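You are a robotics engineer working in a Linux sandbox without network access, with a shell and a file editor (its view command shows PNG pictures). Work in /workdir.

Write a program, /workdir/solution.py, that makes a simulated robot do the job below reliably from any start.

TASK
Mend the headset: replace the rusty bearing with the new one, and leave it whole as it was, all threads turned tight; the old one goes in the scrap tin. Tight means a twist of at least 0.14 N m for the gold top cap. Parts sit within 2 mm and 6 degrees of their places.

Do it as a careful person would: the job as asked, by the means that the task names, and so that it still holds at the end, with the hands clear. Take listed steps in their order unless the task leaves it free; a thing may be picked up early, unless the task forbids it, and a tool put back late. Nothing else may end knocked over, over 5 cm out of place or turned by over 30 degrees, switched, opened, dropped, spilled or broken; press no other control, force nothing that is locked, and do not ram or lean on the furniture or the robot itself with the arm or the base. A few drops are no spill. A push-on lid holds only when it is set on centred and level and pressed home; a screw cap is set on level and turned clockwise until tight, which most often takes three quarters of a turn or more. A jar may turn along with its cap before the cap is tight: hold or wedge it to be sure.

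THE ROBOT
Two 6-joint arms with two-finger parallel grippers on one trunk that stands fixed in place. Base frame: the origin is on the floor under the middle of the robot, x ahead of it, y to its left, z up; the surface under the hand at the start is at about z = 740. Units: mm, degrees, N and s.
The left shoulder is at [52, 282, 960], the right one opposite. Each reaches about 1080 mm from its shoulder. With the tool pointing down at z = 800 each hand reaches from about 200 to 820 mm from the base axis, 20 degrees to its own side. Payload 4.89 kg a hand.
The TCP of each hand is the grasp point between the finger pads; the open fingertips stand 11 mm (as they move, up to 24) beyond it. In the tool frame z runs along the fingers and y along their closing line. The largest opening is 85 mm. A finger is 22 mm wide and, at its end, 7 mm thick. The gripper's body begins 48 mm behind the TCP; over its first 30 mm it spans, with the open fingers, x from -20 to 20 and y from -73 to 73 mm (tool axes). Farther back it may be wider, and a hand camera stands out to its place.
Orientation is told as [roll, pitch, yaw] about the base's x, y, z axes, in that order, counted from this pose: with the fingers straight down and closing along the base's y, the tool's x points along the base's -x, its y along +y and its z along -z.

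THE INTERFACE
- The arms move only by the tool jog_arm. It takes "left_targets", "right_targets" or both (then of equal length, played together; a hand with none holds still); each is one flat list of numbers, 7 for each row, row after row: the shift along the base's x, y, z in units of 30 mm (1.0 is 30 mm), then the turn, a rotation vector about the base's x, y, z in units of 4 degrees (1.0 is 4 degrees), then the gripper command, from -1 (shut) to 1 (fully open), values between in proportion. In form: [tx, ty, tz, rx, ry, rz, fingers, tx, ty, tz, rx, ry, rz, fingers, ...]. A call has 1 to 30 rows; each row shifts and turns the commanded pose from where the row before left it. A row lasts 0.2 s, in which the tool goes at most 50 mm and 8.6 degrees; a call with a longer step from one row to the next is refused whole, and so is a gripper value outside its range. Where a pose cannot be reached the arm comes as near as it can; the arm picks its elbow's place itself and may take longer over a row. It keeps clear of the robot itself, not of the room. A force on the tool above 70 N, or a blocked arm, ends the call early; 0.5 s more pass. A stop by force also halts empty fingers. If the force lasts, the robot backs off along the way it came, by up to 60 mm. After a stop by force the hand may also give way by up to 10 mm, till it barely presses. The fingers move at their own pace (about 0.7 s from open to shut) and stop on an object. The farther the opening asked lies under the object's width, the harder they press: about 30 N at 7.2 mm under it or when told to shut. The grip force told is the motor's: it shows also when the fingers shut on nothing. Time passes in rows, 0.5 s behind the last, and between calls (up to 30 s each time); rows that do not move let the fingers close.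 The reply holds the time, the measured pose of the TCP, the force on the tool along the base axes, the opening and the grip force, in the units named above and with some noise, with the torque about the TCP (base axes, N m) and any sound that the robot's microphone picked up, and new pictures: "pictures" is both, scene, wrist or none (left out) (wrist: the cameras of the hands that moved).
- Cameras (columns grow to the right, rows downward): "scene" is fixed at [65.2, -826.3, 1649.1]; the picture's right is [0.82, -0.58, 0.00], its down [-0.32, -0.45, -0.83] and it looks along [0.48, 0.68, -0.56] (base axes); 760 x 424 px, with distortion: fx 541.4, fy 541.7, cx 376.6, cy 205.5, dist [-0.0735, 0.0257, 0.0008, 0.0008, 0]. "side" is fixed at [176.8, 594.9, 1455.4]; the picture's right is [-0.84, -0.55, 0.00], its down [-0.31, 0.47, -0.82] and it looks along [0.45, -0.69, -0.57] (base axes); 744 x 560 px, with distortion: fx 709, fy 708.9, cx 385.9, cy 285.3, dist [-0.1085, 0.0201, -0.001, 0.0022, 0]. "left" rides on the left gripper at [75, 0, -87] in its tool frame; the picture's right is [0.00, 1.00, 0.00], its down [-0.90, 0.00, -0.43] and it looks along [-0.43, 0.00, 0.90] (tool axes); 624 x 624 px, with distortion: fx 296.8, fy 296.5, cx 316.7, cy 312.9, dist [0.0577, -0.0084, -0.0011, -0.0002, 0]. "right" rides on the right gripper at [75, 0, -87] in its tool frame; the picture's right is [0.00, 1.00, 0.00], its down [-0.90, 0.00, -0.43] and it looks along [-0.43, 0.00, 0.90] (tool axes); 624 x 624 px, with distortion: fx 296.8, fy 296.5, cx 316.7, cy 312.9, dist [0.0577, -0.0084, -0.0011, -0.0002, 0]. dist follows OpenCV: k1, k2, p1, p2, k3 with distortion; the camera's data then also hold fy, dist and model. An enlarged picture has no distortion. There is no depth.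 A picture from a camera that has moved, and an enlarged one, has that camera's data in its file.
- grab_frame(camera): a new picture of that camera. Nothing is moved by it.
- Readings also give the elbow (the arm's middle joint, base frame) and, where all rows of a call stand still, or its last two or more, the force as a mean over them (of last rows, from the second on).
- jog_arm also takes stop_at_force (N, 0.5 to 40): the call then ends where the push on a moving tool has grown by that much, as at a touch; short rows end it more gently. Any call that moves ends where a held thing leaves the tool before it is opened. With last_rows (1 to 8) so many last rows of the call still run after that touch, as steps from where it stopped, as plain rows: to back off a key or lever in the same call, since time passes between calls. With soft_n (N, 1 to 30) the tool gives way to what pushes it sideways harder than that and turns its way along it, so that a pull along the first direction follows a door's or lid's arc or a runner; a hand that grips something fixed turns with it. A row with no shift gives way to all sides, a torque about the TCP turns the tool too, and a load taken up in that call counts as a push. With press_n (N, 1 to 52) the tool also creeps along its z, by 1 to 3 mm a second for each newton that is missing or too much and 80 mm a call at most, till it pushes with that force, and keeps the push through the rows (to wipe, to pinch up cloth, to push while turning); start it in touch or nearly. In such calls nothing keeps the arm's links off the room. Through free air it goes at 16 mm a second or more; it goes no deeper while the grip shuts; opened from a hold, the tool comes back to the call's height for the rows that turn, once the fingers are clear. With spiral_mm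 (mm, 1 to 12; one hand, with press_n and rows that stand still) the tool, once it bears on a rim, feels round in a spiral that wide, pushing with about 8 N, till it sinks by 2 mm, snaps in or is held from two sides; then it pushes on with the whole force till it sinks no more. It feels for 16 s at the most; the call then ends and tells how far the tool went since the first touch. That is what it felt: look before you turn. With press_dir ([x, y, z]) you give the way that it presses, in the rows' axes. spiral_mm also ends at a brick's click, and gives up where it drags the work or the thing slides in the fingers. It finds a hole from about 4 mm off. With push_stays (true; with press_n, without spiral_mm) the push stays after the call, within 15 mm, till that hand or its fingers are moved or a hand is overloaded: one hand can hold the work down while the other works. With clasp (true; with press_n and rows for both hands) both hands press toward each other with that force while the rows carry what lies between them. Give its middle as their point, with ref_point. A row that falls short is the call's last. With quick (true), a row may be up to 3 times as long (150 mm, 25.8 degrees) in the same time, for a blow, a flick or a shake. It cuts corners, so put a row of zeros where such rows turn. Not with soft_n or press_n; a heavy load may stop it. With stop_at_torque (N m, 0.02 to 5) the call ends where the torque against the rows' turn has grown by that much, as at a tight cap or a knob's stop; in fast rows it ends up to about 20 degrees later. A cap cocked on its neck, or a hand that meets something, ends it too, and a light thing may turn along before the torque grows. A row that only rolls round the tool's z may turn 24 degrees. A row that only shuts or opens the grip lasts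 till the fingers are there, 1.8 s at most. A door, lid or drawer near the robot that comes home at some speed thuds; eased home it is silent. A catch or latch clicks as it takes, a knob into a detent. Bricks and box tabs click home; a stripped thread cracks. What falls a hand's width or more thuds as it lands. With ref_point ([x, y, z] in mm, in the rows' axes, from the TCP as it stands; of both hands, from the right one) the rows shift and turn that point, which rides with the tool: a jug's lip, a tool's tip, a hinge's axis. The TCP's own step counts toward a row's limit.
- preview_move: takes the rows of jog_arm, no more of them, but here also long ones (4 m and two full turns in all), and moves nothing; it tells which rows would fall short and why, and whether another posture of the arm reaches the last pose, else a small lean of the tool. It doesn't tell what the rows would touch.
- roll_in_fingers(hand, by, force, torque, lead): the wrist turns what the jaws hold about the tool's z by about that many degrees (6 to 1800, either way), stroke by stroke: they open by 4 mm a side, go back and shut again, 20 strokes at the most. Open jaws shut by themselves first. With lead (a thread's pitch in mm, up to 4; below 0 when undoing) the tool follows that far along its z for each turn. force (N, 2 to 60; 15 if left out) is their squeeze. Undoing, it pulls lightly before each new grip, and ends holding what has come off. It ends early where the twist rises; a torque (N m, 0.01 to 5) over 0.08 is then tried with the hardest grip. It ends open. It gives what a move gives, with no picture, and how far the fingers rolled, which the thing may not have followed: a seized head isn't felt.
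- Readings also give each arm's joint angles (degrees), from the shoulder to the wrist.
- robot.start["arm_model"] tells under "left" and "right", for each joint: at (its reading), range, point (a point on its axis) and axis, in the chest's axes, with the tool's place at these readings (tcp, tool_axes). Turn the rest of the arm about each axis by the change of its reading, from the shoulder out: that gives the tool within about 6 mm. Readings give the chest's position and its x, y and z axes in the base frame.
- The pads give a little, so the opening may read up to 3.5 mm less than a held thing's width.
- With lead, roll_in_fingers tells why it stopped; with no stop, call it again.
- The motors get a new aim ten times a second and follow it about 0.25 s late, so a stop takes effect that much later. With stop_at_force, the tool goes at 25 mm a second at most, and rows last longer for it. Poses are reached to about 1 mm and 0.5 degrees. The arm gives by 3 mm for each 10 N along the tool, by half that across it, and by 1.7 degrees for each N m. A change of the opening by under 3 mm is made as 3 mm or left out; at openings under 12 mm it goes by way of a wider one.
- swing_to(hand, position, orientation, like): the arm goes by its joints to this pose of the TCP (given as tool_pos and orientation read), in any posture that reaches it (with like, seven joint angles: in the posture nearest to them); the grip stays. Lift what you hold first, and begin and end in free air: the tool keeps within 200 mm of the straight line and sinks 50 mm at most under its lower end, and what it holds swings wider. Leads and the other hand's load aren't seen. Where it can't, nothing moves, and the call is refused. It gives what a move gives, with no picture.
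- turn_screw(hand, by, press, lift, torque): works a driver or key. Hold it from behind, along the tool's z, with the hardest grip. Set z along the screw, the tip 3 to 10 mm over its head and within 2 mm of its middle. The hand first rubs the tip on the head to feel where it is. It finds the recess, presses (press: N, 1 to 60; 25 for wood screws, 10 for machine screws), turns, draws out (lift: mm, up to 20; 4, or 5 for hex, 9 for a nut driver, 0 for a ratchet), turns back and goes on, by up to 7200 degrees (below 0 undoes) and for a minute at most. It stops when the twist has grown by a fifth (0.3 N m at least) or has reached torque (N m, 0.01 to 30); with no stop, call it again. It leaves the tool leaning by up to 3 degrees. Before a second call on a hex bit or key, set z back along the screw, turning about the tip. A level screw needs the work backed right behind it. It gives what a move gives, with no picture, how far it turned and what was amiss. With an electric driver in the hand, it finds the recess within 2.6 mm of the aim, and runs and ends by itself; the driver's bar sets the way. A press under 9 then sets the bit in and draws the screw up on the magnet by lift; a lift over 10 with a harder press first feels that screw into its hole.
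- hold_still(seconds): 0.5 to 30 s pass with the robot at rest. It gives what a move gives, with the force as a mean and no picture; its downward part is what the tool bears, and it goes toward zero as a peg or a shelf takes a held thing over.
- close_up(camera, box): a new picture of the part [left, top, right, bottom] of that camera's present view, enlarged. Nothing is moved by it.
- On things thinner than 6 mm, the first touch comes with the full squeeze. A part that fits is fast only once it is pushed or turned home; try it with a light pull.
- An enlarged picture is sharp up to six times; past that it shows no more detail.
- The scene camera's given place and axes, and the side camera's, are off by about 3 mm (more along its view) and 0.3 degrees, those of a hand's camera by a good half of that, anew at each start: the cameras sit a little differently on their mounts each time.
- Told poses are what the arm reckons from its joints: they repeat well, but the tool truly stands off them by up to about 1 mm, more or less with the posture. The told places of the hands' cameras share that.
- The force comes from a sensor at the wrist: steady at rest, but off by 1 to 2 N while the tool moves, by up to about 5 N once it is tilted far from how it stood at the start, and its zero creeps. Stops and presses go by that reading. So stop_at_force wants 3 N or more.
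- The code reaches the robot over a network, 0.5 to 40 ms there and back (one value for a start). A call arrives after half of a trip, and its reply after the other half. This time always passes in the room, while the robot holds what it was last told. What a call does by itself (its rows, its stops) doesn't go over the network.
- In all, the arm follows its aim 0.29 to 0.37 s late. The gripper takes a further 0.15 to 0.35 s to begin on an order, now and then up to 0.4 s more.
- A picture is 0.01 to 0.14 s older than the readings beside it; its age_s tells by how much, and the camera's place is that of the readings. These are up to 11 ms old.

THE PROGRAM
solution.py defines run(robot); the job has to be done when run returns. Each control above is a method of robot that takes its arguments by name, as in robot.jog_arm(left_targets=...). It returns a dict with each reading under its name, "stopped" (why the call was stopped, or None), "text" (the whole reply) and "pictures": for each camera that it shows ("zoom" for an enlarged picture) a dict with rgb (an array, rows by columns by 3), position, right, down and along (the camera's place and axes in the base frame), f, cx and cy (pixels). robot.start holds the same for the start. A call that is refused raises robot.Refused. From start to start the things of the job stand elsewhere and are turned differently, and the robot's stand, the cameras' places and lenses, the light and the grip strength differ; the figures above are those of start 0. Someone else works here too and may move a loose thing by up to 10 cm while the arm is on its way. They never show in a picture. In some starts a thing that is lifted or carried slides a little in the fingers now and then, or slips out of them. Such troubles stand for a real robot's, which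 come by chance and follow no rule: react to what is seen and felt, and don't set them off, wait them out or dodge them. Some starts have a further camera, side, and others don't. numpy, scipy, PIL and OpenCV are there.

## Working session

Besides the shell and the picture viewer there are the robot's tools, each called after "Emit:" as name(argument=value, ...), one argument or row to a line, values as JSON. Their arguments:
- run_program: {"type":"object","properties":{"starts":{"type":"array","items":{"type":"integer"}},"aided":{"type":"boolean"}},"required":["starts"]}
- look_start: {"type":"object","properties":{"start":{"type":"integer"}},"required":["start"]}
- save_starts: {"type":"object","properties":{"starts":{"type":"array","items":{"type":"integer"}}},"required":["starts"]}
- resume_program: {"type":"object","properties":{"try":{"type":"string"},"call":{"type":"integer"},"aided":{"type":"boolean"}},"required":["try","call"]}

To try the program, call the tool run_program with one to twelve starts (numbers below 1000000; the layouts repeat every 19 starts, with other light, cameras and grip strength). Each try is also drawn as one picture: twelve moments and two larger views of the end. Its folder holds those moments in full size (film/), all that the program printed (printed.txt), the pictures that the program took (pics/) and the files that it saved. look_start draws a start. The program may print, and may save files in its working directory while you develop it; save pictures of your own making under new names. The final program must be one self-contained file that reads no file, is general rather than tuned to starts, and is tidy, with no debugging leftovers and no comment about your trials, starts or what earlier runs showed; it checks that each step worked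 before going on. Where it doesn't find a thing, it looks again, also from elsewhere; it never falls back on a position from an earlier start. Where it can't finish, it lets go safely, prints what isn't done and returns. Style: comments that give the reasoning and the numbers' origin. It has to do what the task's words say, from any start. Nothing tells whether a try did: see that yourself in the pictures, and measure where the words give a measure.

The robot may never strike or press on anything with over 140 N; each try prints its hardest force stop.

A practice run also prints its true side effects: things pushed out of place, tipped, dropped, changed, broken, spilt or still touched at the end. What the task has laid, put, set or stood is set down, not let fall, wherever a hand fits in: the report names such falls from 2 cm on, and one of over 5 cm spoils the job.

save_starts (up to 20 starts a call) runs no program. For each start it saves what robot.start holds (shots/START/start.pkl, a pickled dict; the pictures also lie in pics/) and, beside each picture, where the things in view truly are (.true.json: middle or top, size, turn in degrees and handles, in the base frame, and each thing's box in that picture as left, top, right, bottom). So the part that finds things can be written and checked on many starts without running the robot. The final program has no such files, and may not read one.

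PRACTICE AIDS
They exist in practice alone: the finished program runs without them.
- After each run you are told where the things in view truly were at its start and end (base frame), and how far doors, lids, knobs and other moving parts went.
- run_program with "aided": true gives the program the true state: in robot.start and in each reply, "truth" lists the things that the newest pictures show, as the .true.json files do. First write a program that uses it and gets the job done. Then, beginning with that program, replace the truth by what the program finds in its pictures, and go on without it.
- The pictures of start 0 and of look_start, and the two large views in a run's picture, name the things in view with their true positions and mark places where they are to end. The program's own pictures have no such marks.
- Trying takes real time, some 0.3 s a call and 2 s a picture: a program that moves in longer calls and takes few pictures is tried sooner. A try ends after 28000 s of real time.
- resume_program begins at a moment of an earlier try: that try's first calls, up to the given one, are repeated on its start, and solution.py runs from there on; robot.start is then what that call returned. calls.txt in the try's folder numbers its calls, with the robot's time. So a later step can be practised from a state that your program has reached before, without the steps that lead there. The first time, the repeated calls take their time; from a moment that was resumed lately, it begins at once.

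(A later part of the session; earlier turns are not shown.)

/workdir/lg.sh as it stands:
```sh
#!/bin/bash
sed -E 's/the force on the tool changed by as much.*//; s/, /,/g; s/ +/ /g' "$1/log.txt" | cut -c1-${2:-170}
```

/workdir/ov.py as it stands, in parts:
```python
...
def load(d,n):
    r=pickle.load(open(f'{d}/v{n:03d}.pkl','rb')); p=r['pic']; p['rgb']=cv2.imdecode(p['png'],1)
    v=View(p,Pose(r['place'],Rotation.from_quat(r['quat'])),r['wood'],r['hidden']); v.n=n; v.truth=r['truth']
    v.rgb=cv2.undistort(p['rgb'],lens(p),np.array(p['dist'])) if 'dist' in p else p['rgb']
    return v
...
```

```bash
cd /workdir && cat tl.sh; echo ==111; tail -42 runs/027_start111/log.txt | cut -c1-200
```

```text
#!/bin/bash
# compact recovery log
./lg.sh $1 400 | grep -E '!!!!|= recognise.*v[0-9]+ v[0-9]+|RAISED|passed its|< press_stack|check_grip False|set_down False' | grep -v -E '< (lay_aside|bring_over|slide_on|screw_on|carry|scrap) RAISED' | sed -E 's/grip <\[([^]]*)\]/g[\1]/; s/abs <[^>]*> //; s/gold top cap/cap/; s/red sleeve/slv/; s/bearing cover/cov/; s/rusty bearing/rus/; s/new bearing/new/; s/< //; s/= recognise/R/; s/ c[0-9]+ / /; s/!!!! //; s/ +/ /g' | awk -v a=${2:-0} -v b=${3:-99999} '$1>=a && $1<=b' | cut -c1-130
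==111
 155.4 c100  > carry stem lay_aside
 155.4 c100   > take_off stem
 156.9 c101      . l 1  [605.9, 135.7, 817.9] [-0.1, 0.1, 0.0] F [0.3, -0.1, 0.4] Tz -0.01 w 49.3 j6 14.8 
 159.8 c102      . l 11  [805.0, 25.2, 956.4] [-0.1, 0.2, -0.1] F [-0.2, 0.8, 0.8] Tz 0.0 w 49.3 j6 18.7 
 160.7 c103      . l 1  [805.0, 25.0, 956.2] [-0.1, 0.1, 0.0] F [-0.4, 0.5, 0.9] Tz 0.0 w 49.3 j6 18.7 
 163.2 c104      . l 9 {'stop_at_force': 8} [805.0, 24.9, 911.4] [-0.1, 0.1, 0.0] F [0.2, -0.1, 1.0] Tz 0.0 w 49.3 j6 18.7 
 165.1 c105      . l 1  [805.0, 25.1, 911.7] [-0.1, 0.0, 0.0] F [0.2, 0.4, 0.6] Tz 0.01 w 36.8 j6 18.7 
 167.0 c106      . l 6 {'stop_at_force': 20} [805.1, 25.0, 938.4] [-0.1, 0.0, 0.0] F [0.0, 0.3, -0.7] Tz -0.03 w 36.8 j6 18.7 
 168.3 c107      . l 1  [805.2, 25.0, 938.9] [-0.1, 0.0, 0.0] F [0.0, 0.3, 0.5] Tz -0.01 w 44.0 j6 18.7 
 169.4 c108      . l 2  [805.2, 25.0, 938.9] [-0.1, 0.0, 0.0] F [-0.1, 0.1, 0.4] Tz -0.02 w 47.2 j6 18.7 
 170.7 c109      . l 1  [805.3, 24.9, 939.0] [-0.1, 0.0, -0.1] F [0.1, 0.7, 0.6] Tz -0.04 w 36.8 j6 18.7 
 170.7 c109    !!!! DROPPED near [ -0.   -0.  198.3]
 170.7 c109   < take_off RAISED Slipped()
 170.7 c109   > recover stem
 172.0 c110      . l 1  [805.3, 24.9, 939.0] [-0.1, 0.0, -0.1] F [-0.2, -0.1, 0.1] Tz -0.03 w 44.0 j6 18.7 
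 172.8 c111      . l 1  [805.3, 25.0, 953.3] [-0.1, 0.0, -0.1] F [-0.4, -0.4, 0.2] Tz -0.02 w 44.0 j6 18.7 
 174.5 c112      . l 5  [805.3, 25.0, 953.3] [-0.1, 0.0, -0.1] F [-0.5, -0.3, 0.1] Tz -0.02 w 44.0 j6 18.7 
 175.4 c113      . l 1  [804.9, 25.2, 970.4] [-0.1, 0.0, -0.1] F [-0.7, 0.1, 0.0] Tz -0.02 w 44.0 j6 18.7 
 175.4 c113    > press_stack 183.00
 176.3 c114       . l 1  [805.0, 25.1, 972.5] [-0.1, 0.0, -0.1] F [-0.4, 0.1, -0.2] Tz -0.01 w 44.0 j6 18.7 
 178.3 c115       . l 1  [805.0, 25.0, 972.6] [-0.1, 0.0, -0.1] F [-0.1, 0.1, -0.2] Tz -0.03 w 35.5 j6 18.7 
 179.4 c116       . l 4 {'stop_at_force': 12} [805.5, 24.8, 972.0] [-0.2, -0.1, -0.1] F [0.3, -1.1, 1.6] Tz -0.01 w 35.5 j6 18.7 STOP stopped in row 3 (left hand): the force on the tool changed by as 
 180.9 c117       . l 4 {'stop_at_force': 20} [806.2, 25.1, 971.7] [-0.5, -0.5, 0.0] F [1.3, -2.1, 1.6] Tz -0.02 w 35.2 j6 18.6 STOP stopped in row 4 (left hand): the force on the tool changed by as m
 182.0 c118       . l 4 {'stop_at_force': 28} [806.4, 25.6, 972.1] [-0.6, -0.5, 0.1] F [-1.0, 0.6, 2.0] Tz -0.01 w 30.7 j6 18.7 STOP stopped in row 2 (left hand): the held thing left the tool; the com
 182.9 c119       . l 1  [806.3, 25.5, 977.5] [-0.4, -0.4, 0.0] F [0.0, 0.0, -0.2] Tz -0.02 w 30.7 j6 18.7 
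 182.9 c119    < press_stack 208.85 
 182.9 c119    > align_stem
 182.9 c119     > stem_error
 184.8 c120        . l 1  [806.3, 25.5, 977.5] [-0.4, -0.4, 0.0] F [-0.1, 0.0, -0.4] Tz -0.02 w 85.1 j6 18.7 
 185.7 c121        . l 1  [805.3, 24.9, 974.8] [-0.2, 0.0, 0.0] F [0.3, -0.1, 0.0] Tz 0.0 w 85.1 j6 18.8 
 185.7 c122     < stem_error 3.72 v13 TRUE mid [772.  24. 927.] yaw0.0 tilt7
 187.4 c123       . l 1  [805.6, 24.8, 974.7] [0.1, 0.4, 0.0] F [-0.1, 0.3, 0.1] Tz -0.02 w 48.3 j6 18.8 
 188.5 c124       . l 2  [805.2, 25.2, 912.5] [0.1, 0.1, 3.5] F [-0.3, -0.5, 0.5] Tz -0.01 w 48.0 j6 22.3 
 190.4 c125       . l 1  [805.3, 25.2, 912.5] [0.1, 0.0, 3.6] F [-0.5, -0.6, 0.6] Tz 0.0 w 43.2 j6 22.4 
 190.4 c125    < align_stem RAISED Slipped()
 190.4 c125   < recover RAISED Slipped()
 190.4 c125  < carry RAISED Slipped()
 190.4 c125  > withdraw
 191.7 c126     . l 1  [805.3, 25.2, 912.5] [0.1, 0.0, 3.6] F [-0.2, -0.5, 0.5] Tz -0.01 w 51.5 j6 22.4 
 193.2 c127     . l 4  [805.3, 25.2, 979.7] [0.1, 0.0, 3.6] F [0.1, -0.1, -0.2] Tz -0.01 w 51.5 j6 22.4 
 194.9 c128     . l 5  [655.0, 25.6, 1070.6] [0.2, 0.0, 0.0] F [-0.2, -0.2, 0.4] Tz -0.03 w 51.5 j6 22.7 
 194.9 c128  < withdraw  
```

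```bash
cd /workdir && echo ==110; awk '/> carry stem slide_on/,0' runs/027_start110/log.txt | grep -v plan_ | tail -60 | cut -c1-210
```

```text
==110
 622.3 c395  > carry stem slide_on
 622.3 c395   > pick_up stem
 622.3 c395    > locate stem
 623.5 c396       . r 1  [554.7, -224.6, 912.3] [0.0, -0.3, -0.1] F [0.3, 0.2, 0.2] Tz -0.03 w 51.2 j6 7.1 
 626.6 c397       . r 12  [356.9, -110.7, 813.9] [0.0, -0.3, -0.1] F [0.3, 0.2, 0.6] Tz 0.0 w 51.2 j6 28.2 
 626.6 c398    < locate <[ 358.2 -110.   760. ] yaw-0.1 tilt0.0> v67 a0.97 TRUE mid [ 326. -110.  760.] yaw0.0 tilt0
 627.6 c399      . r 1  [358.5, -110.0, 812.7] [0.0, -0.4, -0.1] F [-0.3, 0.2, 0.6] Tz -0.01 w 51.2 j6 28.1 
 628.7 c400      . r 2 {'stop_at_force': 8} [358.4, -110.2, 805.2] [0.0, -0.3, -0.1] F [0.0, 0.2, 0.7] Tz -0.01 w 51.2 j6 28.1 
 632.0 c401      . r 13 {'stop_at_force': 5} [358.4, -110.3, 768.9] [0.0, -0.3, -0.1] F [0.2, 0.3, 0.6] Tz 0.0 w 51.2 j6 28.1 
 633.9 c402      . r 1  [358.5, -110.1, 768.9] [0.2, 0.0, -0.1] F [-0.1, -0.5, 0.6] Tz 0.0 w 36.4 j6 27.9 
 635.4 c403      . r 4  [358.3, -110.3, 813.7] [0.2, -0.1, -0.1] F [-0.1, -0.1, -1.1] Tz -0.03 w 36.4 j6 28.0 
 635.4 c403   < pick_up  
 635.4 c403   > check_grip stem
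 635.4 c404   < check_grip True v68 a0.98 grip <[-1.4  0.  -9.4] yaw-0.3 tilt1.1> abs <[ 356.9 -110.3  804.3] yaw-0.4 tilt1.0> TRUE mid [ 326. -110.  805.] yaw0.0 tilt0
 635.4 c404   > slide_on stem
 635.4 c404    > bring_over stem
 638.5 c405       . r 12  [556.3, -284.3, 959.7] [0.0, 0.0, 0.4] F [0.0, 0.0, -0.7] Tz -0.01 w 36.4 j6 -0.2 
 638.5 c405     > check_grip stem
 638.5 c406     < check_grip True v69 a0.97 grip <[-0.7 -0.  -9. ] yaw-0.3 tilt1.3> abs <[ 555.6 -284.3  950.7] yaw0.1 tilt1.3> TRUE mid [ 524. -284.  951.] yaw0.0 tilt0
 639.7 c407       . r 2  [555.6, -224.5, 953.9] [0.0, 0.0, 0.4] F [0.2, -0.2, -1.2] Tz 0.0 w 36.4 j6 6.5 
 639.7 c407    < bring_over <[ 555.8 -224.8  954.1] yaw0.4 tilt0.0> 
 640.8 c408      . r 2 {'stop_at_force': 6} [555.5, -224.6, 950.4] [0.0, 0.1, 0.4] F [0.3, -0.2, -0.7] Tz 0.0 w 36.4 j6 6.5 
 642.2 c409      . r 1  [555.6, -224.6, 950.5] [0.0, 0.0, 0.4] F [0.5, -0.3, 0.7] Tz -0.01 w 45.1 j6 6.5 
 643.3 c410      . r 2  [555.5, -224.6, 950.4] [0.0, 0.1, 0.4] F [0.4, -0.1, 0.5] Tz 0.0 w 45.1 j6 6.5 
 645.2 c411      . r 1  [555.5, -224.8, 950.5] [0.0, 0.1, 0.4] F [0.2, -0.3, 0.6] Tz 0.0 w 36.7 j6 6.5 
 645.2 c411    !!!! DROPPED near [  0.5   0.3 209.8]
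 645.2 c411   < slide_on RAISED Slipped()
 645.2 c411   > recover stem
 647.1 c412      . r 1  [555.5, -224.7, 950.5] [0.0, 0.1, 0.4] F [0.6, -0.4, 0.6] Tz 0.0 w 43.1 j6 6.5 
 648.0 c413      . r 1  [555.6, -224.8, 965.2] [0.0, 0.0, 0.4] F [-0.2, 0.0, -0.2] Tz -0.01 w 43.1 j6 6.5 
 649.6 c414      . r 5  [555.6, -224.8, 965.2] [0.0, 0.0, 0.4] F [0.0, 0.1, -0.3] Tz -0.01 w 43.1 j6 6.5 
 650.5 c415      . r 1  [554.7, -224.7, 970.0] [0.0, 0.0, 0.4] F [0.4, 0.3, -0.9] Tz -0.02 w 43.1 j6 6.5 
 650.5 c415    > press_stack 183.00
 651.4 c416       . r 1  [555.4, -225.0, 971.0] [0.0, 0.1, 0.4] F [-0.3, 0.3, -0.4] Tz -0.01 w 43.1 j6 6.5 
 652.6 c417       . r 1  [555.4, -225.1, 971.1] [0.1, 0.0, 0.4] F [0.1, 0.2, -0.5] Tz -0.02 w 36.7 j6 6.5 
 653.8 c418       . r 4 {'stop_at_force': 12} [555.5, -224.9, 969.2] [0.1, 0.1, 0.4] F [1.1, -0.1, -0.3] Tz -0.04 w 36.7 j6 6.5 STOP stopped in row 3 (right hand): the force on the tool changed by as much as wa
 655.2 c419       . r 4 {'stop_at_force': 20} [556.1, -224.7, 960.6] [0.0, -0.1, 0.3] F [-0.5, -1.2, 13.4] Tz -0.06 w 36.7 j6 6.6 
 661.3 c420       . r 30 {'stop_at_force': 16} [556.9, -225.0, 925.1] [0.1, -0.1, 0.3] F [2.9, -0.9, 1.0] Tz -0.05 w 36.4 j6 6.5 STOP stopped in row 28 (right hand): the force on the tool changed by as much as 
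 662.2 c421       . r 1  [554.9, -223.9, 930.7] [0.1, -0.1, 0.4] F [-0.8, 0.0, -0.1] Tz -0.02 w 36.4 j6 6.6 
 662.2 c421    < press_stack 162.75 
 662.2 c421    > align_stem
 662.2 c421     > stem_error
 663.9 c422        . r 1  [554.9, -225.0, 930.7] [0.1, -0.1, 0.4] F [0.0, 0.5, -0.3] Tz -0.01 w 85.1 j6 6.4 
 664.9 c423        . r 2  [554.2, -224.8, 974.1] [0.1, -0.1, 0.4] F [0.5, -0.6, 0.2] Tz -0.02 w 85.1 j6 6.5 
 666.8 c425        . r 5  [555.2, -224.8, 974.2] [-0.1, 0.2, -34.9] F [0.5, -0.1, 0.2] Tz -0.01 w 85.1 j6 41.8 
 669.4 c427        . r 9  [555.2, -224.7, 974.4] [0.0, 0.2, 35.4] F [0.0, 0.3, 0.0] Tz -0.02 w 85.1 j6 -28.4 
 669.4 c428     < stem_error RAISED Failure('the stem does not look as it should')
 669.4 c428    < align_stem RAISED Failure('the stem does not look as it should')
 669.4 c428   < recover RAISED Failure('the stem does not look as it should')
 669.4 c428  < carry RAISED Failure('the stem does not look as it should')
 669.4 c428  > withdraw
 670.5 c429     . r 1  [555.3, -224.9, 980.0] [0.0, 0.2, 35.3] F [-0.1, 0.0, -0.2] Tz -0.02 w 85.1 j6 -28.3 
 672.1 c430     . r 5  [405.2, -224.5, 1070.0] [-0.1, 0.1, 0.2] F [0.1, -0.3, 0.4] Tz -0.02 w 85.1 j6 9.7 
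 672.1 c430  < withdraw  
```

```bash
cd /workdir && python3 ov.py runs/027_start110 4 380 69 70 71 72 && python3 - <<'EOF'
import pickle
for n in (67,68,69,70,71,72):
    d = pickle.load(open(f'/workdir/runs/027_start110/v{n:03d}.pkl','rb'))
    print(n, [(t['name'], t.get('centre'), t.get('yaw'), t.get('tilt')) for t in d['truth'] if 'stem' in t['name']])
EOF
grep -E '^7[0-2] ' runs/027_start110/fits.txt; ls runs/027_start110/film | head -20
```

```text
67 [('short black stem', [326.0, -110.0, 760.0], -90.0, 0)]
68 [('short black stem', [326.0, -110.0, 805.0], -90.0, 0)]
69 [('short black stem', [524.0, -284.0, 951.0], -90.0, 0)]
70 [('short black stem', [320.0, -149.0, 760.0], -53.0, 0)]
71 [('short black stem', [320.0, -149.0, 760.0], -53.0, 0)]
72 [('short black stem', [320.0, -149.0, 760.0], -53.0, 0)]
70 black c 555.11 -224.82 903.12 0.0 0.0 0.0219 0.9998 0.288
70 black c 555.11 -224.82 903.12 0.0 0.0 -0.1469 0.9892 0.284
70 black c 555.11 -224.82 903.12 0.0 0.0 0.2234 0.9747 0.278
71 black c 555.11 -224.82 903.12 0.0 0.0 0.0123 0.9999 0.259
71 black c 555.11 -224.82 903.12 0.0 0.0 -0.197 0.9804 0.289
71 black c 555.11 -224.82 903.12 0.0 0.0 0.3857 0.9226 0.239
72 black c 555.11 -224.82 903.12 0.0 0.0 0.0577 0.9983 0.274
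72 black c 555.11 -224.82 903.12 0.0 0.0 -0.2054 0.9787 0.244
72 black c 555.11 -224.82 903.12 0.0 0.0 0.2326 0.9726 0.291
00_0s.png
01_24s.png
02_58s.png
03_86s.png
04_115s.png
05_172s.png
06_218s.png
07_300s.png
08_373s.png
09_462s.png
10_635s.png
11_672s.png
```

View /workdir/v/a.png

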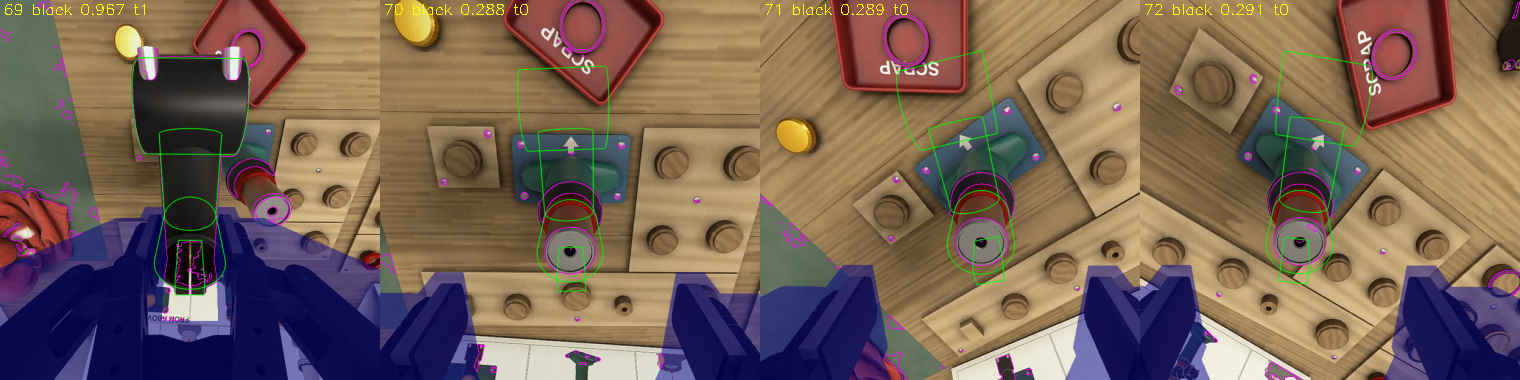

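```bash
cd /workdir && echo ==108; awk '/> carry new bearing/,0' runs/027_start108/log.txt | grep -v plan_ | awk '/DROPPED/,0' | cut -c1-150 | sed 's/= recognise new bearing/R/' | head -90
```

```text
==108
 391.3 c240     !!!! DROPPED near [  0.9  29.8 205.3]
 391.3 c240    < bring_over RAISED Slipped()
 391.3 c240   < slide_on RAISED Slipped()
 391.3 c240   > recover new bearing
 393.0 c241      . l 1  [605.5, 54.4, 944.9] [0.2, 0.1, -0.1] F [0.2, 0.1, -0.2] Tz -0.01 w 47.6 j6 22.0 
 393.9 c242      . l 1  [605.4, 54.4, 960.8] [0.2, 0.1, -0.1] F [-0.6, 0.5, -0.1] Tz 0.01 w 47.6 j6 22.0 
 395.6 c243      . l 5  [605.4, 54.5, 960.6] [0.2, 0.1, -0.1] F [-0.4, 0.3, -0.4] Tz 0.01 w 47.6 j6 22.0 
 396.5 c244      . l 1  [604.9, 25.3, 969.9] [0.3, 0.1, -0.1] F [-0.3, -0.1, -0.1] Tz -0.01 w 47.6 j6 24.4 
 396.5 c244    > press_stack 119.00
 397.4 c245       . l 1  [604.8, 25.5, 971.1] [0.2, 0.1, -0.1] F [-0.2, -0.1, -0.5] Tz -0.01 w 47.6 j6 24.4 
 398.7 c246       . l 1  [604.8, 25.5, 971.1] [0.2, 0.1, -0.1] F [-0.4, 0.2, -0.4] Tz 0.0 w 36.8 j6 24.4 
 402.8 c247       . l 17 {'stop_at_force': 12} [605.0, 25.1, 888.3] [0.2, 0.1, -0.1] F [0.1, 0.0, 0.3] Tz 0.02 w 36.8 j6 24.4 
 405.3 c248       . l 9 {'stop_at_force': 8} [605.3, 25.2, 877.6] [0.2, 0.1, -0.1] F [-1.5, 0.6, 6.7] Tz 0.0 w 36.8 j6 24.4 
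 406.2 c249       . l 1  [605.3, 25.1, 880.7] [0.2, 0.1, -0.1] F [0.0, 0.1, -0.7] Tz -0.01 w 36.8 j6 24.4 
 406.2 c249    < press_stack 115.30 
 406.2 c249   < recover  
 406.2 c249   > pick_up new bearing
 406.2 c249    > locate new bearing
 406.2 c249     > find new bearing [605.5  54.4 944.9]
 407.9 c250        . l 5  [585.3, 54.7, 1050.3] [0.0, -0.2, -0.1] F [0.0, -0.2, -0.4] Tz -0.01 w 36.8 j6 22.7 
 407.9 c252      R (<[620.4 227.8 760.6] yaw-40.7 tilt90.0> 0.26) v33 TRUE [615. 221. 758.] yaw115.0 tilt156
 407.9 c253      R (<[616.  245.7 760.6] yaw-124.6 tilt90.0> 0.08) v34 TRUE [615. 221. 758.] yaw115.0 tilt156
 411.3 c254        . l 4  [585.5, -85.8, 1049.7] [0.2, -0.1, -0.1] F [-0.3, -0.1, -0.2] Tz 0.0 w 36.8 j6 33.3 
 411.3 c256      R (<[659.  347.3 744.1] yaw-2.1 tilt0.0> 0.00) v36 TRUE [615. 221. 758.] yaw115.0 tilt156
 411.3 c257      R (<[645.9 373.  744.1] yaw22.4 tilt0.0> 0.00) v37 TRUE [615. 221. 758.] yaw115.0 tilt156
 415.1 c258        . l 8  [584.8, 194.6, 1050.0] [-0.1, -0.1, -0.1] F [0.0, -0.4, -0.4] Tz -0.01 w 36.8 j6 9.6 
 415.1 c260      R (<[619.1 222.3 760.6] yaw110.2 tilt90.0> 0.21) v39 TRUE [615. 221. 758.] yaw115.0 tilt156
 417.9 c261        . l 6  [434.9, 54.4, 1050.0] [0.2, -0.2, -0.1] F [-0.4, 0.0, -0.2] Tz 0.01 w 36.8 j6 29.5 
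 420.1 c263        . l 7  [695.4, 54.1, 1049.5] [0.1, 0.0, -0.1] F [-0.2, 0.3, -0.1] Tz 0.01 w 36.8 j6 19.3 
 420.1 c265      R (<[616.6 225.1 760.6] yaw167.4 tilt90.0> 0.31) v42 TRUE [615. 221. 758.] yaw115.0 tilt156
 422.1 c266        . l 3  [585.7, 54.3, 1050.4] [0.1, -0.3, -0.1] F [0.2, 0.1, -0.3] Tz -0.02 w 36.8 j6 22.7 
 422.1 c268      R (<[ 735.8 -351.7  760.6] yaw125.8 tilt90.0> 0.12) v44 TRUE [615. 221. 758.] yaw115.0 tilt156
 422.1 c269      R (<[621.1 228.2 760.6] yaw-40.4 tilt90.0> 0.29) v45 TRUE [615. 221. 758.] yaw115.0 tilt156
 422.1 c270      R (<[610.6 232.8 760.6] yaw-95.6 tilt90.0> 0.04) v46 TRUE [615. 221. 758.] yaw115.0 tilt156
 426.0 c271        . l 4  [585.3, -85.5, 1050.0] [0.2, -0.1, -0.1] F [-0.1, 0.0, -0.2] Tz 0.0 w 36.8 j6 33.3 
 426.0 c273      R (<[659.2 348.1 744.1] yaw-6.2 tilt0.0> 0.00) v48 TRUE [615. 221. 758.] yaw115.0 tilt156
 426.0 c274      R (<[646.  372.8 744.1] yaw7.9 tilt0.0> 0.00) v49 TRUE [615. 221. 758.] yaw115.0 tilt156
 426.0 c275      R (<[ 739.  -333.6  760.6] yaw-51.3 tilt90.0> 0.11) v50 TRUE [615. 221. 758.] yaw115.0 tilt156
 430.2 c276        . l 7  [585.0, 194.6, 1050.3] [-0.1, -0.1, -0.1] F [0.6, -0.3, 0.1] Tz 0.0 w 36.8 j6 9.5 
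 430.2 c278      R (<[632.1 228.  744.1] yaw19.9 tilt0.0> 0.36) v52 TRUE [615. 221. 758.] yaw115.0 tilt156
 430.2 c279      R (<[620.6 222.6 760.6] yaw123.4 tilt90.0> 0.25) v53 TRUE [615. 221. 758.] yaw115.0 tilt156
 430.2 c280      R (<[632.8 251.9 760.6] yaw60.1 tilt90.0> 0.02) v54 TRUE [615. 221. 758.] yaw115.0 tilt156
 434.9 c281        . l 6  [435.4, 54.6, 1050.0] [0.2, -0.2, -0.1] F [0.5, -0.5, 0.4] Tz 0.0 w 36.8 j6 29.4 
 437.1 c283        . l 7  [695.1, 54.8, 1049.6] [0.1, 0.1, -0.1] F [0.2, -0.2, 0.0] Tz 0.0 w 36.8 j6 19.3 
 437.1 c285      R (<[618.1 232.9 760.6] yaw-13.0 tilt90.0> 0.33) v57 TRUE [615. 221. 758.] yaw115.0 tilt156
 437.1 c286      R (<[ 811.5 -409.4  760.6] yaw108.5 tilt90.0> -0.00) v58 TRUE [615. 221. 758.] yaw115.0 tilt156
 437.1 c287      R (<[ 712.4 -316.3  795.6] yaw-104.6 tilt90.0> 0.42) v59 TRUE [615. 221. 758.] yaw115.0 tilt156
 440.8 c288        . l 3  [586.0, 54.7, 1050.7] [0.1, -0.3, -0.1] F [0.2, 0.0, -0.3] Tz -0.02 w 36.8 j6 22.7 
 440.8 c290      R (<[615.8 222.3 760.6] yaw140.0 tilt90.0> 0.37) v61 TRUE [615. 221. 758.] yaw115.0 tilt156
 440.8 c291      R (<[607.5 218.5 760.6] yaw-94.4 tilt90.0> 0.10) v62 TRUE [615. 221. 758.] yaw115.0 tilt156
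 444.3 c292        . l 4  [585.1, -85.8, 1050.2] [0.2, -0.1, -0.1] F [-0.1, -0.1, 0.0] Tz -0.01 w 36.8 j6 33.3 
 444.3 c294      R (<[645.9 373.7 744.1] yaw14.2 tilt0.0> 0.00) v64 TRUE [615. 221. 758.] yaw115.0 tilt156
 447.4 c295        . l 8  [585.3, 194.4, 1050.3] [-0.1, -0.1, -0.1] F [0.1, -0.3, 0.2] Tz 0.0 w 36.8 j6 9.6 
 447.4 c297      R (<[634.3 229.  744.1] yaw-6.3 tilt0.0> 0.34) v66 TRUE [615. 221. 758.] yaw115.0 tilt156
 447.4 c298      R (<[619.7 222.6 760.6] yaw118.3 tilt90.0> 0.17) v67 TRUE [615. 221. 758.] yaw115.0 tilt156
 447.4 c299      R (<[626.9 233.6 760.6] yaw91.2 tilt90.0> 0.06) v68 TRUE [615. 221. 758.] yaw115.0 tilt156
 451.8 c300        . l 6  [435.5, 54.3, 1049.8] [0.2, -0.2, -0.1] F [0.4, -0.2, 0.4] Tz 0.0 w 36.8 j6 29.5 
 454.0 c302        . l 7  [695.0, 55.1, 1049.7] [0.1, 0.1, -0.1] F [-0.1, -0.3, -0.1] Tz -0.02 w 36.8 j6 19.2 
 454.0 c304      R (<[616.4 225.2 760.6] yaw167.3 tilt90.0> 0.31) v71 TRUE [615. 221. 758.] yaw115.0 tilt156
 454.0 c304     < find RAISED Failure('the new bearing is nowhere to be seen')
 454.0 c304    < locate RAISED Failure('the new bearing is nowhere to be seen')
 454.0 c304   < pick_up RAISED Failure('the new bearing is nowhere to be seen')
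 454.0 c304  < carry RAISED Failure('the new bearing is nowhere to be seen')
 454.0 c304  > withdraw
 456.0 c305     . l 1  [694.9, 55.1, 1050.0] [0.1, -0.1, -0.1] F [-0.4, -0.5, 0.4] Tz -0.02 w 44.8 j6 19.3 
 457.5 c306     . l 4  [695.7, 54.5, 980.3] [0.1, -0.1, -0.1] F [0.3, 0.1, 0.1] Tz 0.01 w 44.8 j6 19.3 
 459.6 c307     . l 7  [454.2, 24.7, 1069.6] [0.1, -0.3, -0.1] F [-0.2, 0.0, 0.2] Tz -0.01 w 44.8 j6 31.2 
 459.6 c307  < withdraw  
```

```bash
cd /workdir && echo ==107; grep -n -B14 -A8 -E 'passed its|above 70|70 N' runs/027_start107/log.txt | cut -c1-240 | head -50
```

```text
==107
760- 751.4 c467        . l 7  [341.8, 73.4, 1051.2] [-0.2, 0.2, 0.1] F [1.0, -0.8, -0.9] Tz 0.0 w 48.1 j6 33.4 
761- 751.4 c469      = recognise gold top cap (<[352.   66.5 749.7] yaw-167.6 tilt29.0> 0.99) v80 TRUE [352.  68. 741.] yaw68.0 tilt0
762- 753.8 c470        . l 1  [342.1, 73.3, 1050.7] [-0.2, 0.3, 0.1] F [1.0, -0.7, -1.0] Tz 0.0 w 84.7 j6 33.4 
763- 755.4 c471        . l 5  [278.1, 120.1, 964.9] [-0.3, 0.3, -35.0] F [0.8, -1.3, 0.2] Tz 0.01 w 84.7 j6 -2.4 
764- 758.0 c473        . l 9  [277.6, 16.7, 964.8] [0.2, 0.1, 35.1] F [0.2, -0.6, -0.4] Tz 0.01 w 84.7 j6 79.7 
765- 758.0 c474      = recognise gold top cap (<[352.4  67.6 741.6] yaw18.5 tilt0.0> 0.98) v81 v82 TRUE [352.  68. 741.] yaw68.0 tilt0
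766- 758.0 c474     < find <[352.4  67.6 741.6] yaw18.5 tilt0.0> 
767- 758.0 c474    < locate <[352.4  67.6 741.6] yaw18.5 tilt0.0> v82 a0.99 TRUE [352.  68. 741.] yaw68.0 tilt0
768- 758.0 c474    > plan_grasp gold top cap <[352.4  67.6 741.6] yaw18.5 tilt0.0>
769- 758.0 c474    < plan_grasp (<[352.4  67.6 767.7] yaw-0.0 tilt0.0> 48 w34) 
770- 762.0 c475      . l 1  [277.7, 16.8, 964.9] [0.1, 0.2, 35.4] F [0.1, 0.3, -0.8] Tz 0.01 w 48.1 j6 80.0 
771- 764.5 c476      . l 9  [352.3, 68.2, 812.4] [0.0, 0.2, 0.0] F [1.0, -0.9, 0.3] Tz 0.02 w 48.1 j6 33.2 
772- 765.8 c477      . l 3 {'stop_at_force': 8} [352.7, 67.6, 795.6] [-0.1, 0.1, 0.1] F [0.1, -1.1, 0.3] Tz 0.01 w 48.1 j6 33.3 
773- 768.5 c478      . l 10 {'stop_at_force': 5} [352.5, 67.6, 767.1] [-0.1, 0.1, 0.1] F [0.7, -0.9, 0.3] Tz 0.02 w 48.1 j6 33.3 
774: 769.5 c479      . l 1  [352.3, 67.6, 767.3] [-0.1, 0.1, 0.1] F [0.0, -0.7, 1.1] Tz 0.01 w 34.5 j6 33.3 STOP stopped in row 1 (left hand): the force on the tool passed its limit at 70 N (the readings are from after the stop); the comman
775- 771.4 c480      . l 3  [352.5, 67.5, 767.3] [-0.1, 0.2, 0.1] F [0.4, -1.0, -0.1] Tz 0.01 w 33.9 j6 33.3 
776- 772.4 c481      . l 2  [352.6, 67.6, 789.9] [-0.1, 0.2, 0.1] F [1.2, -0.9, -0.4] Tz 0.0 w 33.9 j6 33.3 
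777- 773.7 c482      . l 1  [352.6, 67.6, 789.9] [-0.1, 0.2, 0.1] F [1.3, -1.0, -0.3] Tz -0.01 w 42.9 j6 33.3 
778- 774.7 c483      . l 2  [352.6, 67.6, 789.9] [-0.1, 0.2, 0.1] F [1.3, -0.7, -0.3] Tz 0.0 w 42.9 j6 33.3 
779- 776.1 c484      . l 1  [352.6, 67.6, 789.9] [-0.1, 0.2, 0.1] F [1.5, -0.8, -0.4] Tz -0.01 w 0.0 j6 33.3 
780- 776.1 c484    !!!! DROPPED near [-202.    -7.    49.4]
781- 776.1 c484   < pick_up RAISED Slipped()
782- 776.1 c484   > recover gold top cap
```

```bash
cd /workdir && grep -l 'passed its limit' runs/*/log.txt; grep -h 'passed its limit' runs/*/log.txt | sed -E 's/.*( w [0-9.]+).*passed its limit/\1/' | cut -c1-100; echo; grep -l -E 'recognise gold top cap .* v[0-9]+ v[0-9]+ TRUE \[[^]]*741\.\]' runs/*/log.txt; for d in $(grep -l -E 'recognise gold top cap .* v[0-9]+ v[0-9]+ TRUE \[[^]]*741\.\]' runs/*/log.txt); do echo "== $d"; grep -A14 -E 'recognise gold top cap .* v[0-9]+ v[0-9]+ TRUE \[[^]]*741\.\]' $d | grep -E " w 3[0-9]\.[0-9] |check_grip (True|False)" | cut -c1-200 | head -4; done; cat runs/027_start107/printed.txt; ls runs/027_start107 | grep -v pkl
```

```text
runs/012_start4/log.txt
runs/017_start20/log.txt
runs/019_start20/log.txt
runs/020_start33/log.txt
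runs/021_start36/log.txt
runs/027_start107/log.txt
 w 50.2 at 78 N (the readings are from after the stop); the commanded pose is now the measured one
 w 34.7 at 70 N (the readings are from after the stop); the commanded pose is now the measured one
 w 34.4 at 70 N (the readings are from after the stop); the commanded pose is now the measured one
 w 34.8 at 70 N (the readings are from after the stop); the commanded pose is now the measured one
 w 41.2 at 70 N (the readings are from after the stop); the commanded pose is now the measured one
 w 34.5 at 70 N (the readings are from after the stop); the commanded pose is now the measured one

runs/021_start27/log.txt
runs/021_start36/log.txt
runs/022_start35/log.txt
runs/022_start36/log.txt
runs/022_start43/log.txt
runs/025_start76/log.txt
runs/025_start91/log.txt
runs/026_start100/log.txt
runs/027_start106/log.txt
runs/027_start107/log.txt
== runs/021_start27/log.txt
 481.9 c298      . l 1  [596.0, 78.8, 766.3] [-0.1, 60.1, -0.2] F [0.2, -0.2, 1.3] Tz -0.04 w 35.2 j6 7.6 
 483.4 c299      . l 4  [596.0, 78.8, 810.0] [-0.2, 59.9, -0.2] F [0.7, -0.5, -2.4] Tz -0.07 w 35.2 j6 7.6 
== runs/021_start36/log.txt
 366.0 c229      . l 1  [646.2, 585.0, 766.0] [0.0, 60.3, 90.1] F [1.9, -3.1, -2.9] Tz -0.28 w 34.8 j6 27.5 
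 367.4 c230      . l 4  [645.7, 584.5, 809.8] [0.0, 60.2, 90.1] F [2.3, -2.4, -6.6] Tz -0.31 w 34.8 j6 27.6 
== runs/022_start35/log.txt
 364.6 c237      . l 1  [541.8, 153.3, 768.5] [0.2, 0.0, 0.4] F [0.2, -0.4, 3.2] Tz 0.02 w 35.2 j6 15.3 
 366.0 c238      . l 4  [542.0, 153.6, 812.6] [0.2, 0.0, 0.4] F [0.3, 0.4, -0.6] Tz -0.01 w 35.2 j6 15.3 
== runs/022_start36/log.txt
 576.4 c375      . l 1  [630.5, 575.0, 766.6] [0.2, -0.1, 0.2] F [-0.2, 0.6, 0.4] Tz 0.0 w 34.8 j6 -28.1 
 577.9 c376      . l 4  [630.0, 574.7, 812.1] [0.0, 0.2, 0.2] F [0.0, 0.5, -0.3] Tz -0.01 w 34.8 j6 -28.1 
== runs/022_start43/log.txt
 544.7 c332      . l 1  [517.7, 34.1, 768.0] [0.2, 0.0, -0.1] F [-0.6, 0.1, 2.8] Tz 0.01 w 34.6 j6 27.1 
 546.1 c333      . l 4  [517.4, 34.4, 812.5] [0.2, 0.0, -0.1] F [-0.7, 0.0, -0.3] Tz -0.03 w 34.6 j6 27.1 
 575.3 c352      . l 1  [480.4, 50.6, 765.1] [0.1, 60.1, -30.2] F [-3.2, -2.2, 0.2] Tz -0.41 w 34.9 j6 -1.0 
 576.7 c353      . l 4  [480.1, 50.8, 810.7] [0.1, 60.1, -30.2] F [-3.3, -2.3, -1.4] Tz -0.45 w 34.9 j6 -1.0 
== runs/025_start76/log.txt
 865.7 c545      . r 1  [341.3, 28.1, 769.1] [-0.1, 0.1, 0.2] F [0.1, 0.3, 2.8] Tz 0.01 w 35.2 j6 43.0 
 867.0 c546      . r 3  [341.1, 27.6, 801.2] [-0.1, 0.1, 0.2] F [-0.2, 0.1, -0.4] Tz -0.01 w 35.2 j6 43.0 
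 897.0 c565      . r 1  [340.7, -11.6, 768.1] [-0.1, 0.2, 0.0] F [0.2, 0.5, 1.8] Tz 0.02 w 34.6 j6 39.8 
 898.5 c566      . r 4  [340.1, -11.8, 812.7] [-0.1, 0.2, 0.0] F [0.2, 0.4, -0.9] Tz -0.02 w 34.6 j6 39.8 
== runs/025_start91/log.txt
 859.1 c523      . r 1  [350.0, -331.7, 768.0] [0.0, -0.3, 0.0] F [0.6, -0.6, 1.7] Tz 0.01 w 34.8 j6 -9.4 
 860.5 c524      . r 4  [349.7, -332.0, 812.3] [0.0, -0.2, 0.0] F [0.2, -0.6, -1.1] Tz 0.01 w 34.8 j6 -9.4 
 860.5 c525   < check_grip True v100 a1.00 grip <[  0.9   0.  -17.8] yaw19.9 tilt0.2> abs <[ 350.7 -332.   794.5] yaw19.9 tilt0.0> TRUE [ 350. -332.  794.] yaw63.0 tilt5
== runs/026_start100/log.txt
 152.1 c96       . l 1  [543.0, 21.3, 767.6] [0.1, -0.1, 30.3] F [0.5, -0.7, 0.0] Tz 0.0 w 35.2 j6 57.6 
 153.6 c97       . l 4  [542.9, 21.1, 811.4] [0.1, -0.1, 30.4] F [-0.5, -0.2, -0.8] Tz -0.02 w 35.2 j6 57.6 
 153.6 c98    < check_grip True v17 a0.99 grip <[  1.6  -0.  -18.4] yaw-10.1 tilt0.5> abs <[544.3  21.9 793. ] yaw20.3 tilt0.6> TRUE [543.  22. 794.] yaw93.0 tilt8
== runs/027_start106/log.txt
 848.7 c500      . l 1  [643.0, 125.5, 767.0] [0.2, 0.1, 30.4] F [-0.4, 1.0, -0.3] Tz -0.01 w 35.7 j6 45.4 
 850.2 c501      . l 4  [642.7, 125.5, 811.9] [0.2, 0.1, 30.4] F [-0.6, -0.1, -0.1] Tz -0.03 w 35.7 j6 45.4 
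 850.2 c502   < check_grip True v80 a0.99 grip <[  0.9  -0.  -18.3] yaw-10.2 tilt1.5> abs <[643.4 126.  793.6] yaw20.2 tilt1.4> TRUE [642. 126. 795.] yaw181.0 tilt11
== runs/027_start107/log.txt
 769.5 c479      . l 1  [352.3, 67.6, 767.3] [-0.1, 0.1, 0.1] F [0.0, -0.7, 1.1] Tz 0.01 w 34.5 j6 33.3 STOP stopped in row 1 (left hand): the force on the tool passed its limit at 70 N (the readings 
 771.4 c480      . l 3  [352.5, 67.5, 767.3] [-0.1, 0.2, 0.1] F [0.4, -1.0, -0.1] Tz 0.01 w 33.9 j6 33.3 
 772.4 c481      . l 2  [352.6, 67.6, 789.9] [-0.1, 0.2, 0.1] F [1.2, -0.9, -0.4] Tz 0.0 w 33.9 j6 33.3 
The headset is mended and the rusty bearing is in the tin.
t 925.4 calls 565 views 91 cpu 78
calls.txt
film
film.png
fits.txt
log.txt
pics
printed.txt
rec.txt
solution.py
```

```bash
cd /workdir && python3 ov.py runs/027_start108 4 380 33 39 42 53 && cp v/a.png v/b.png
```

```text
(no output)
```

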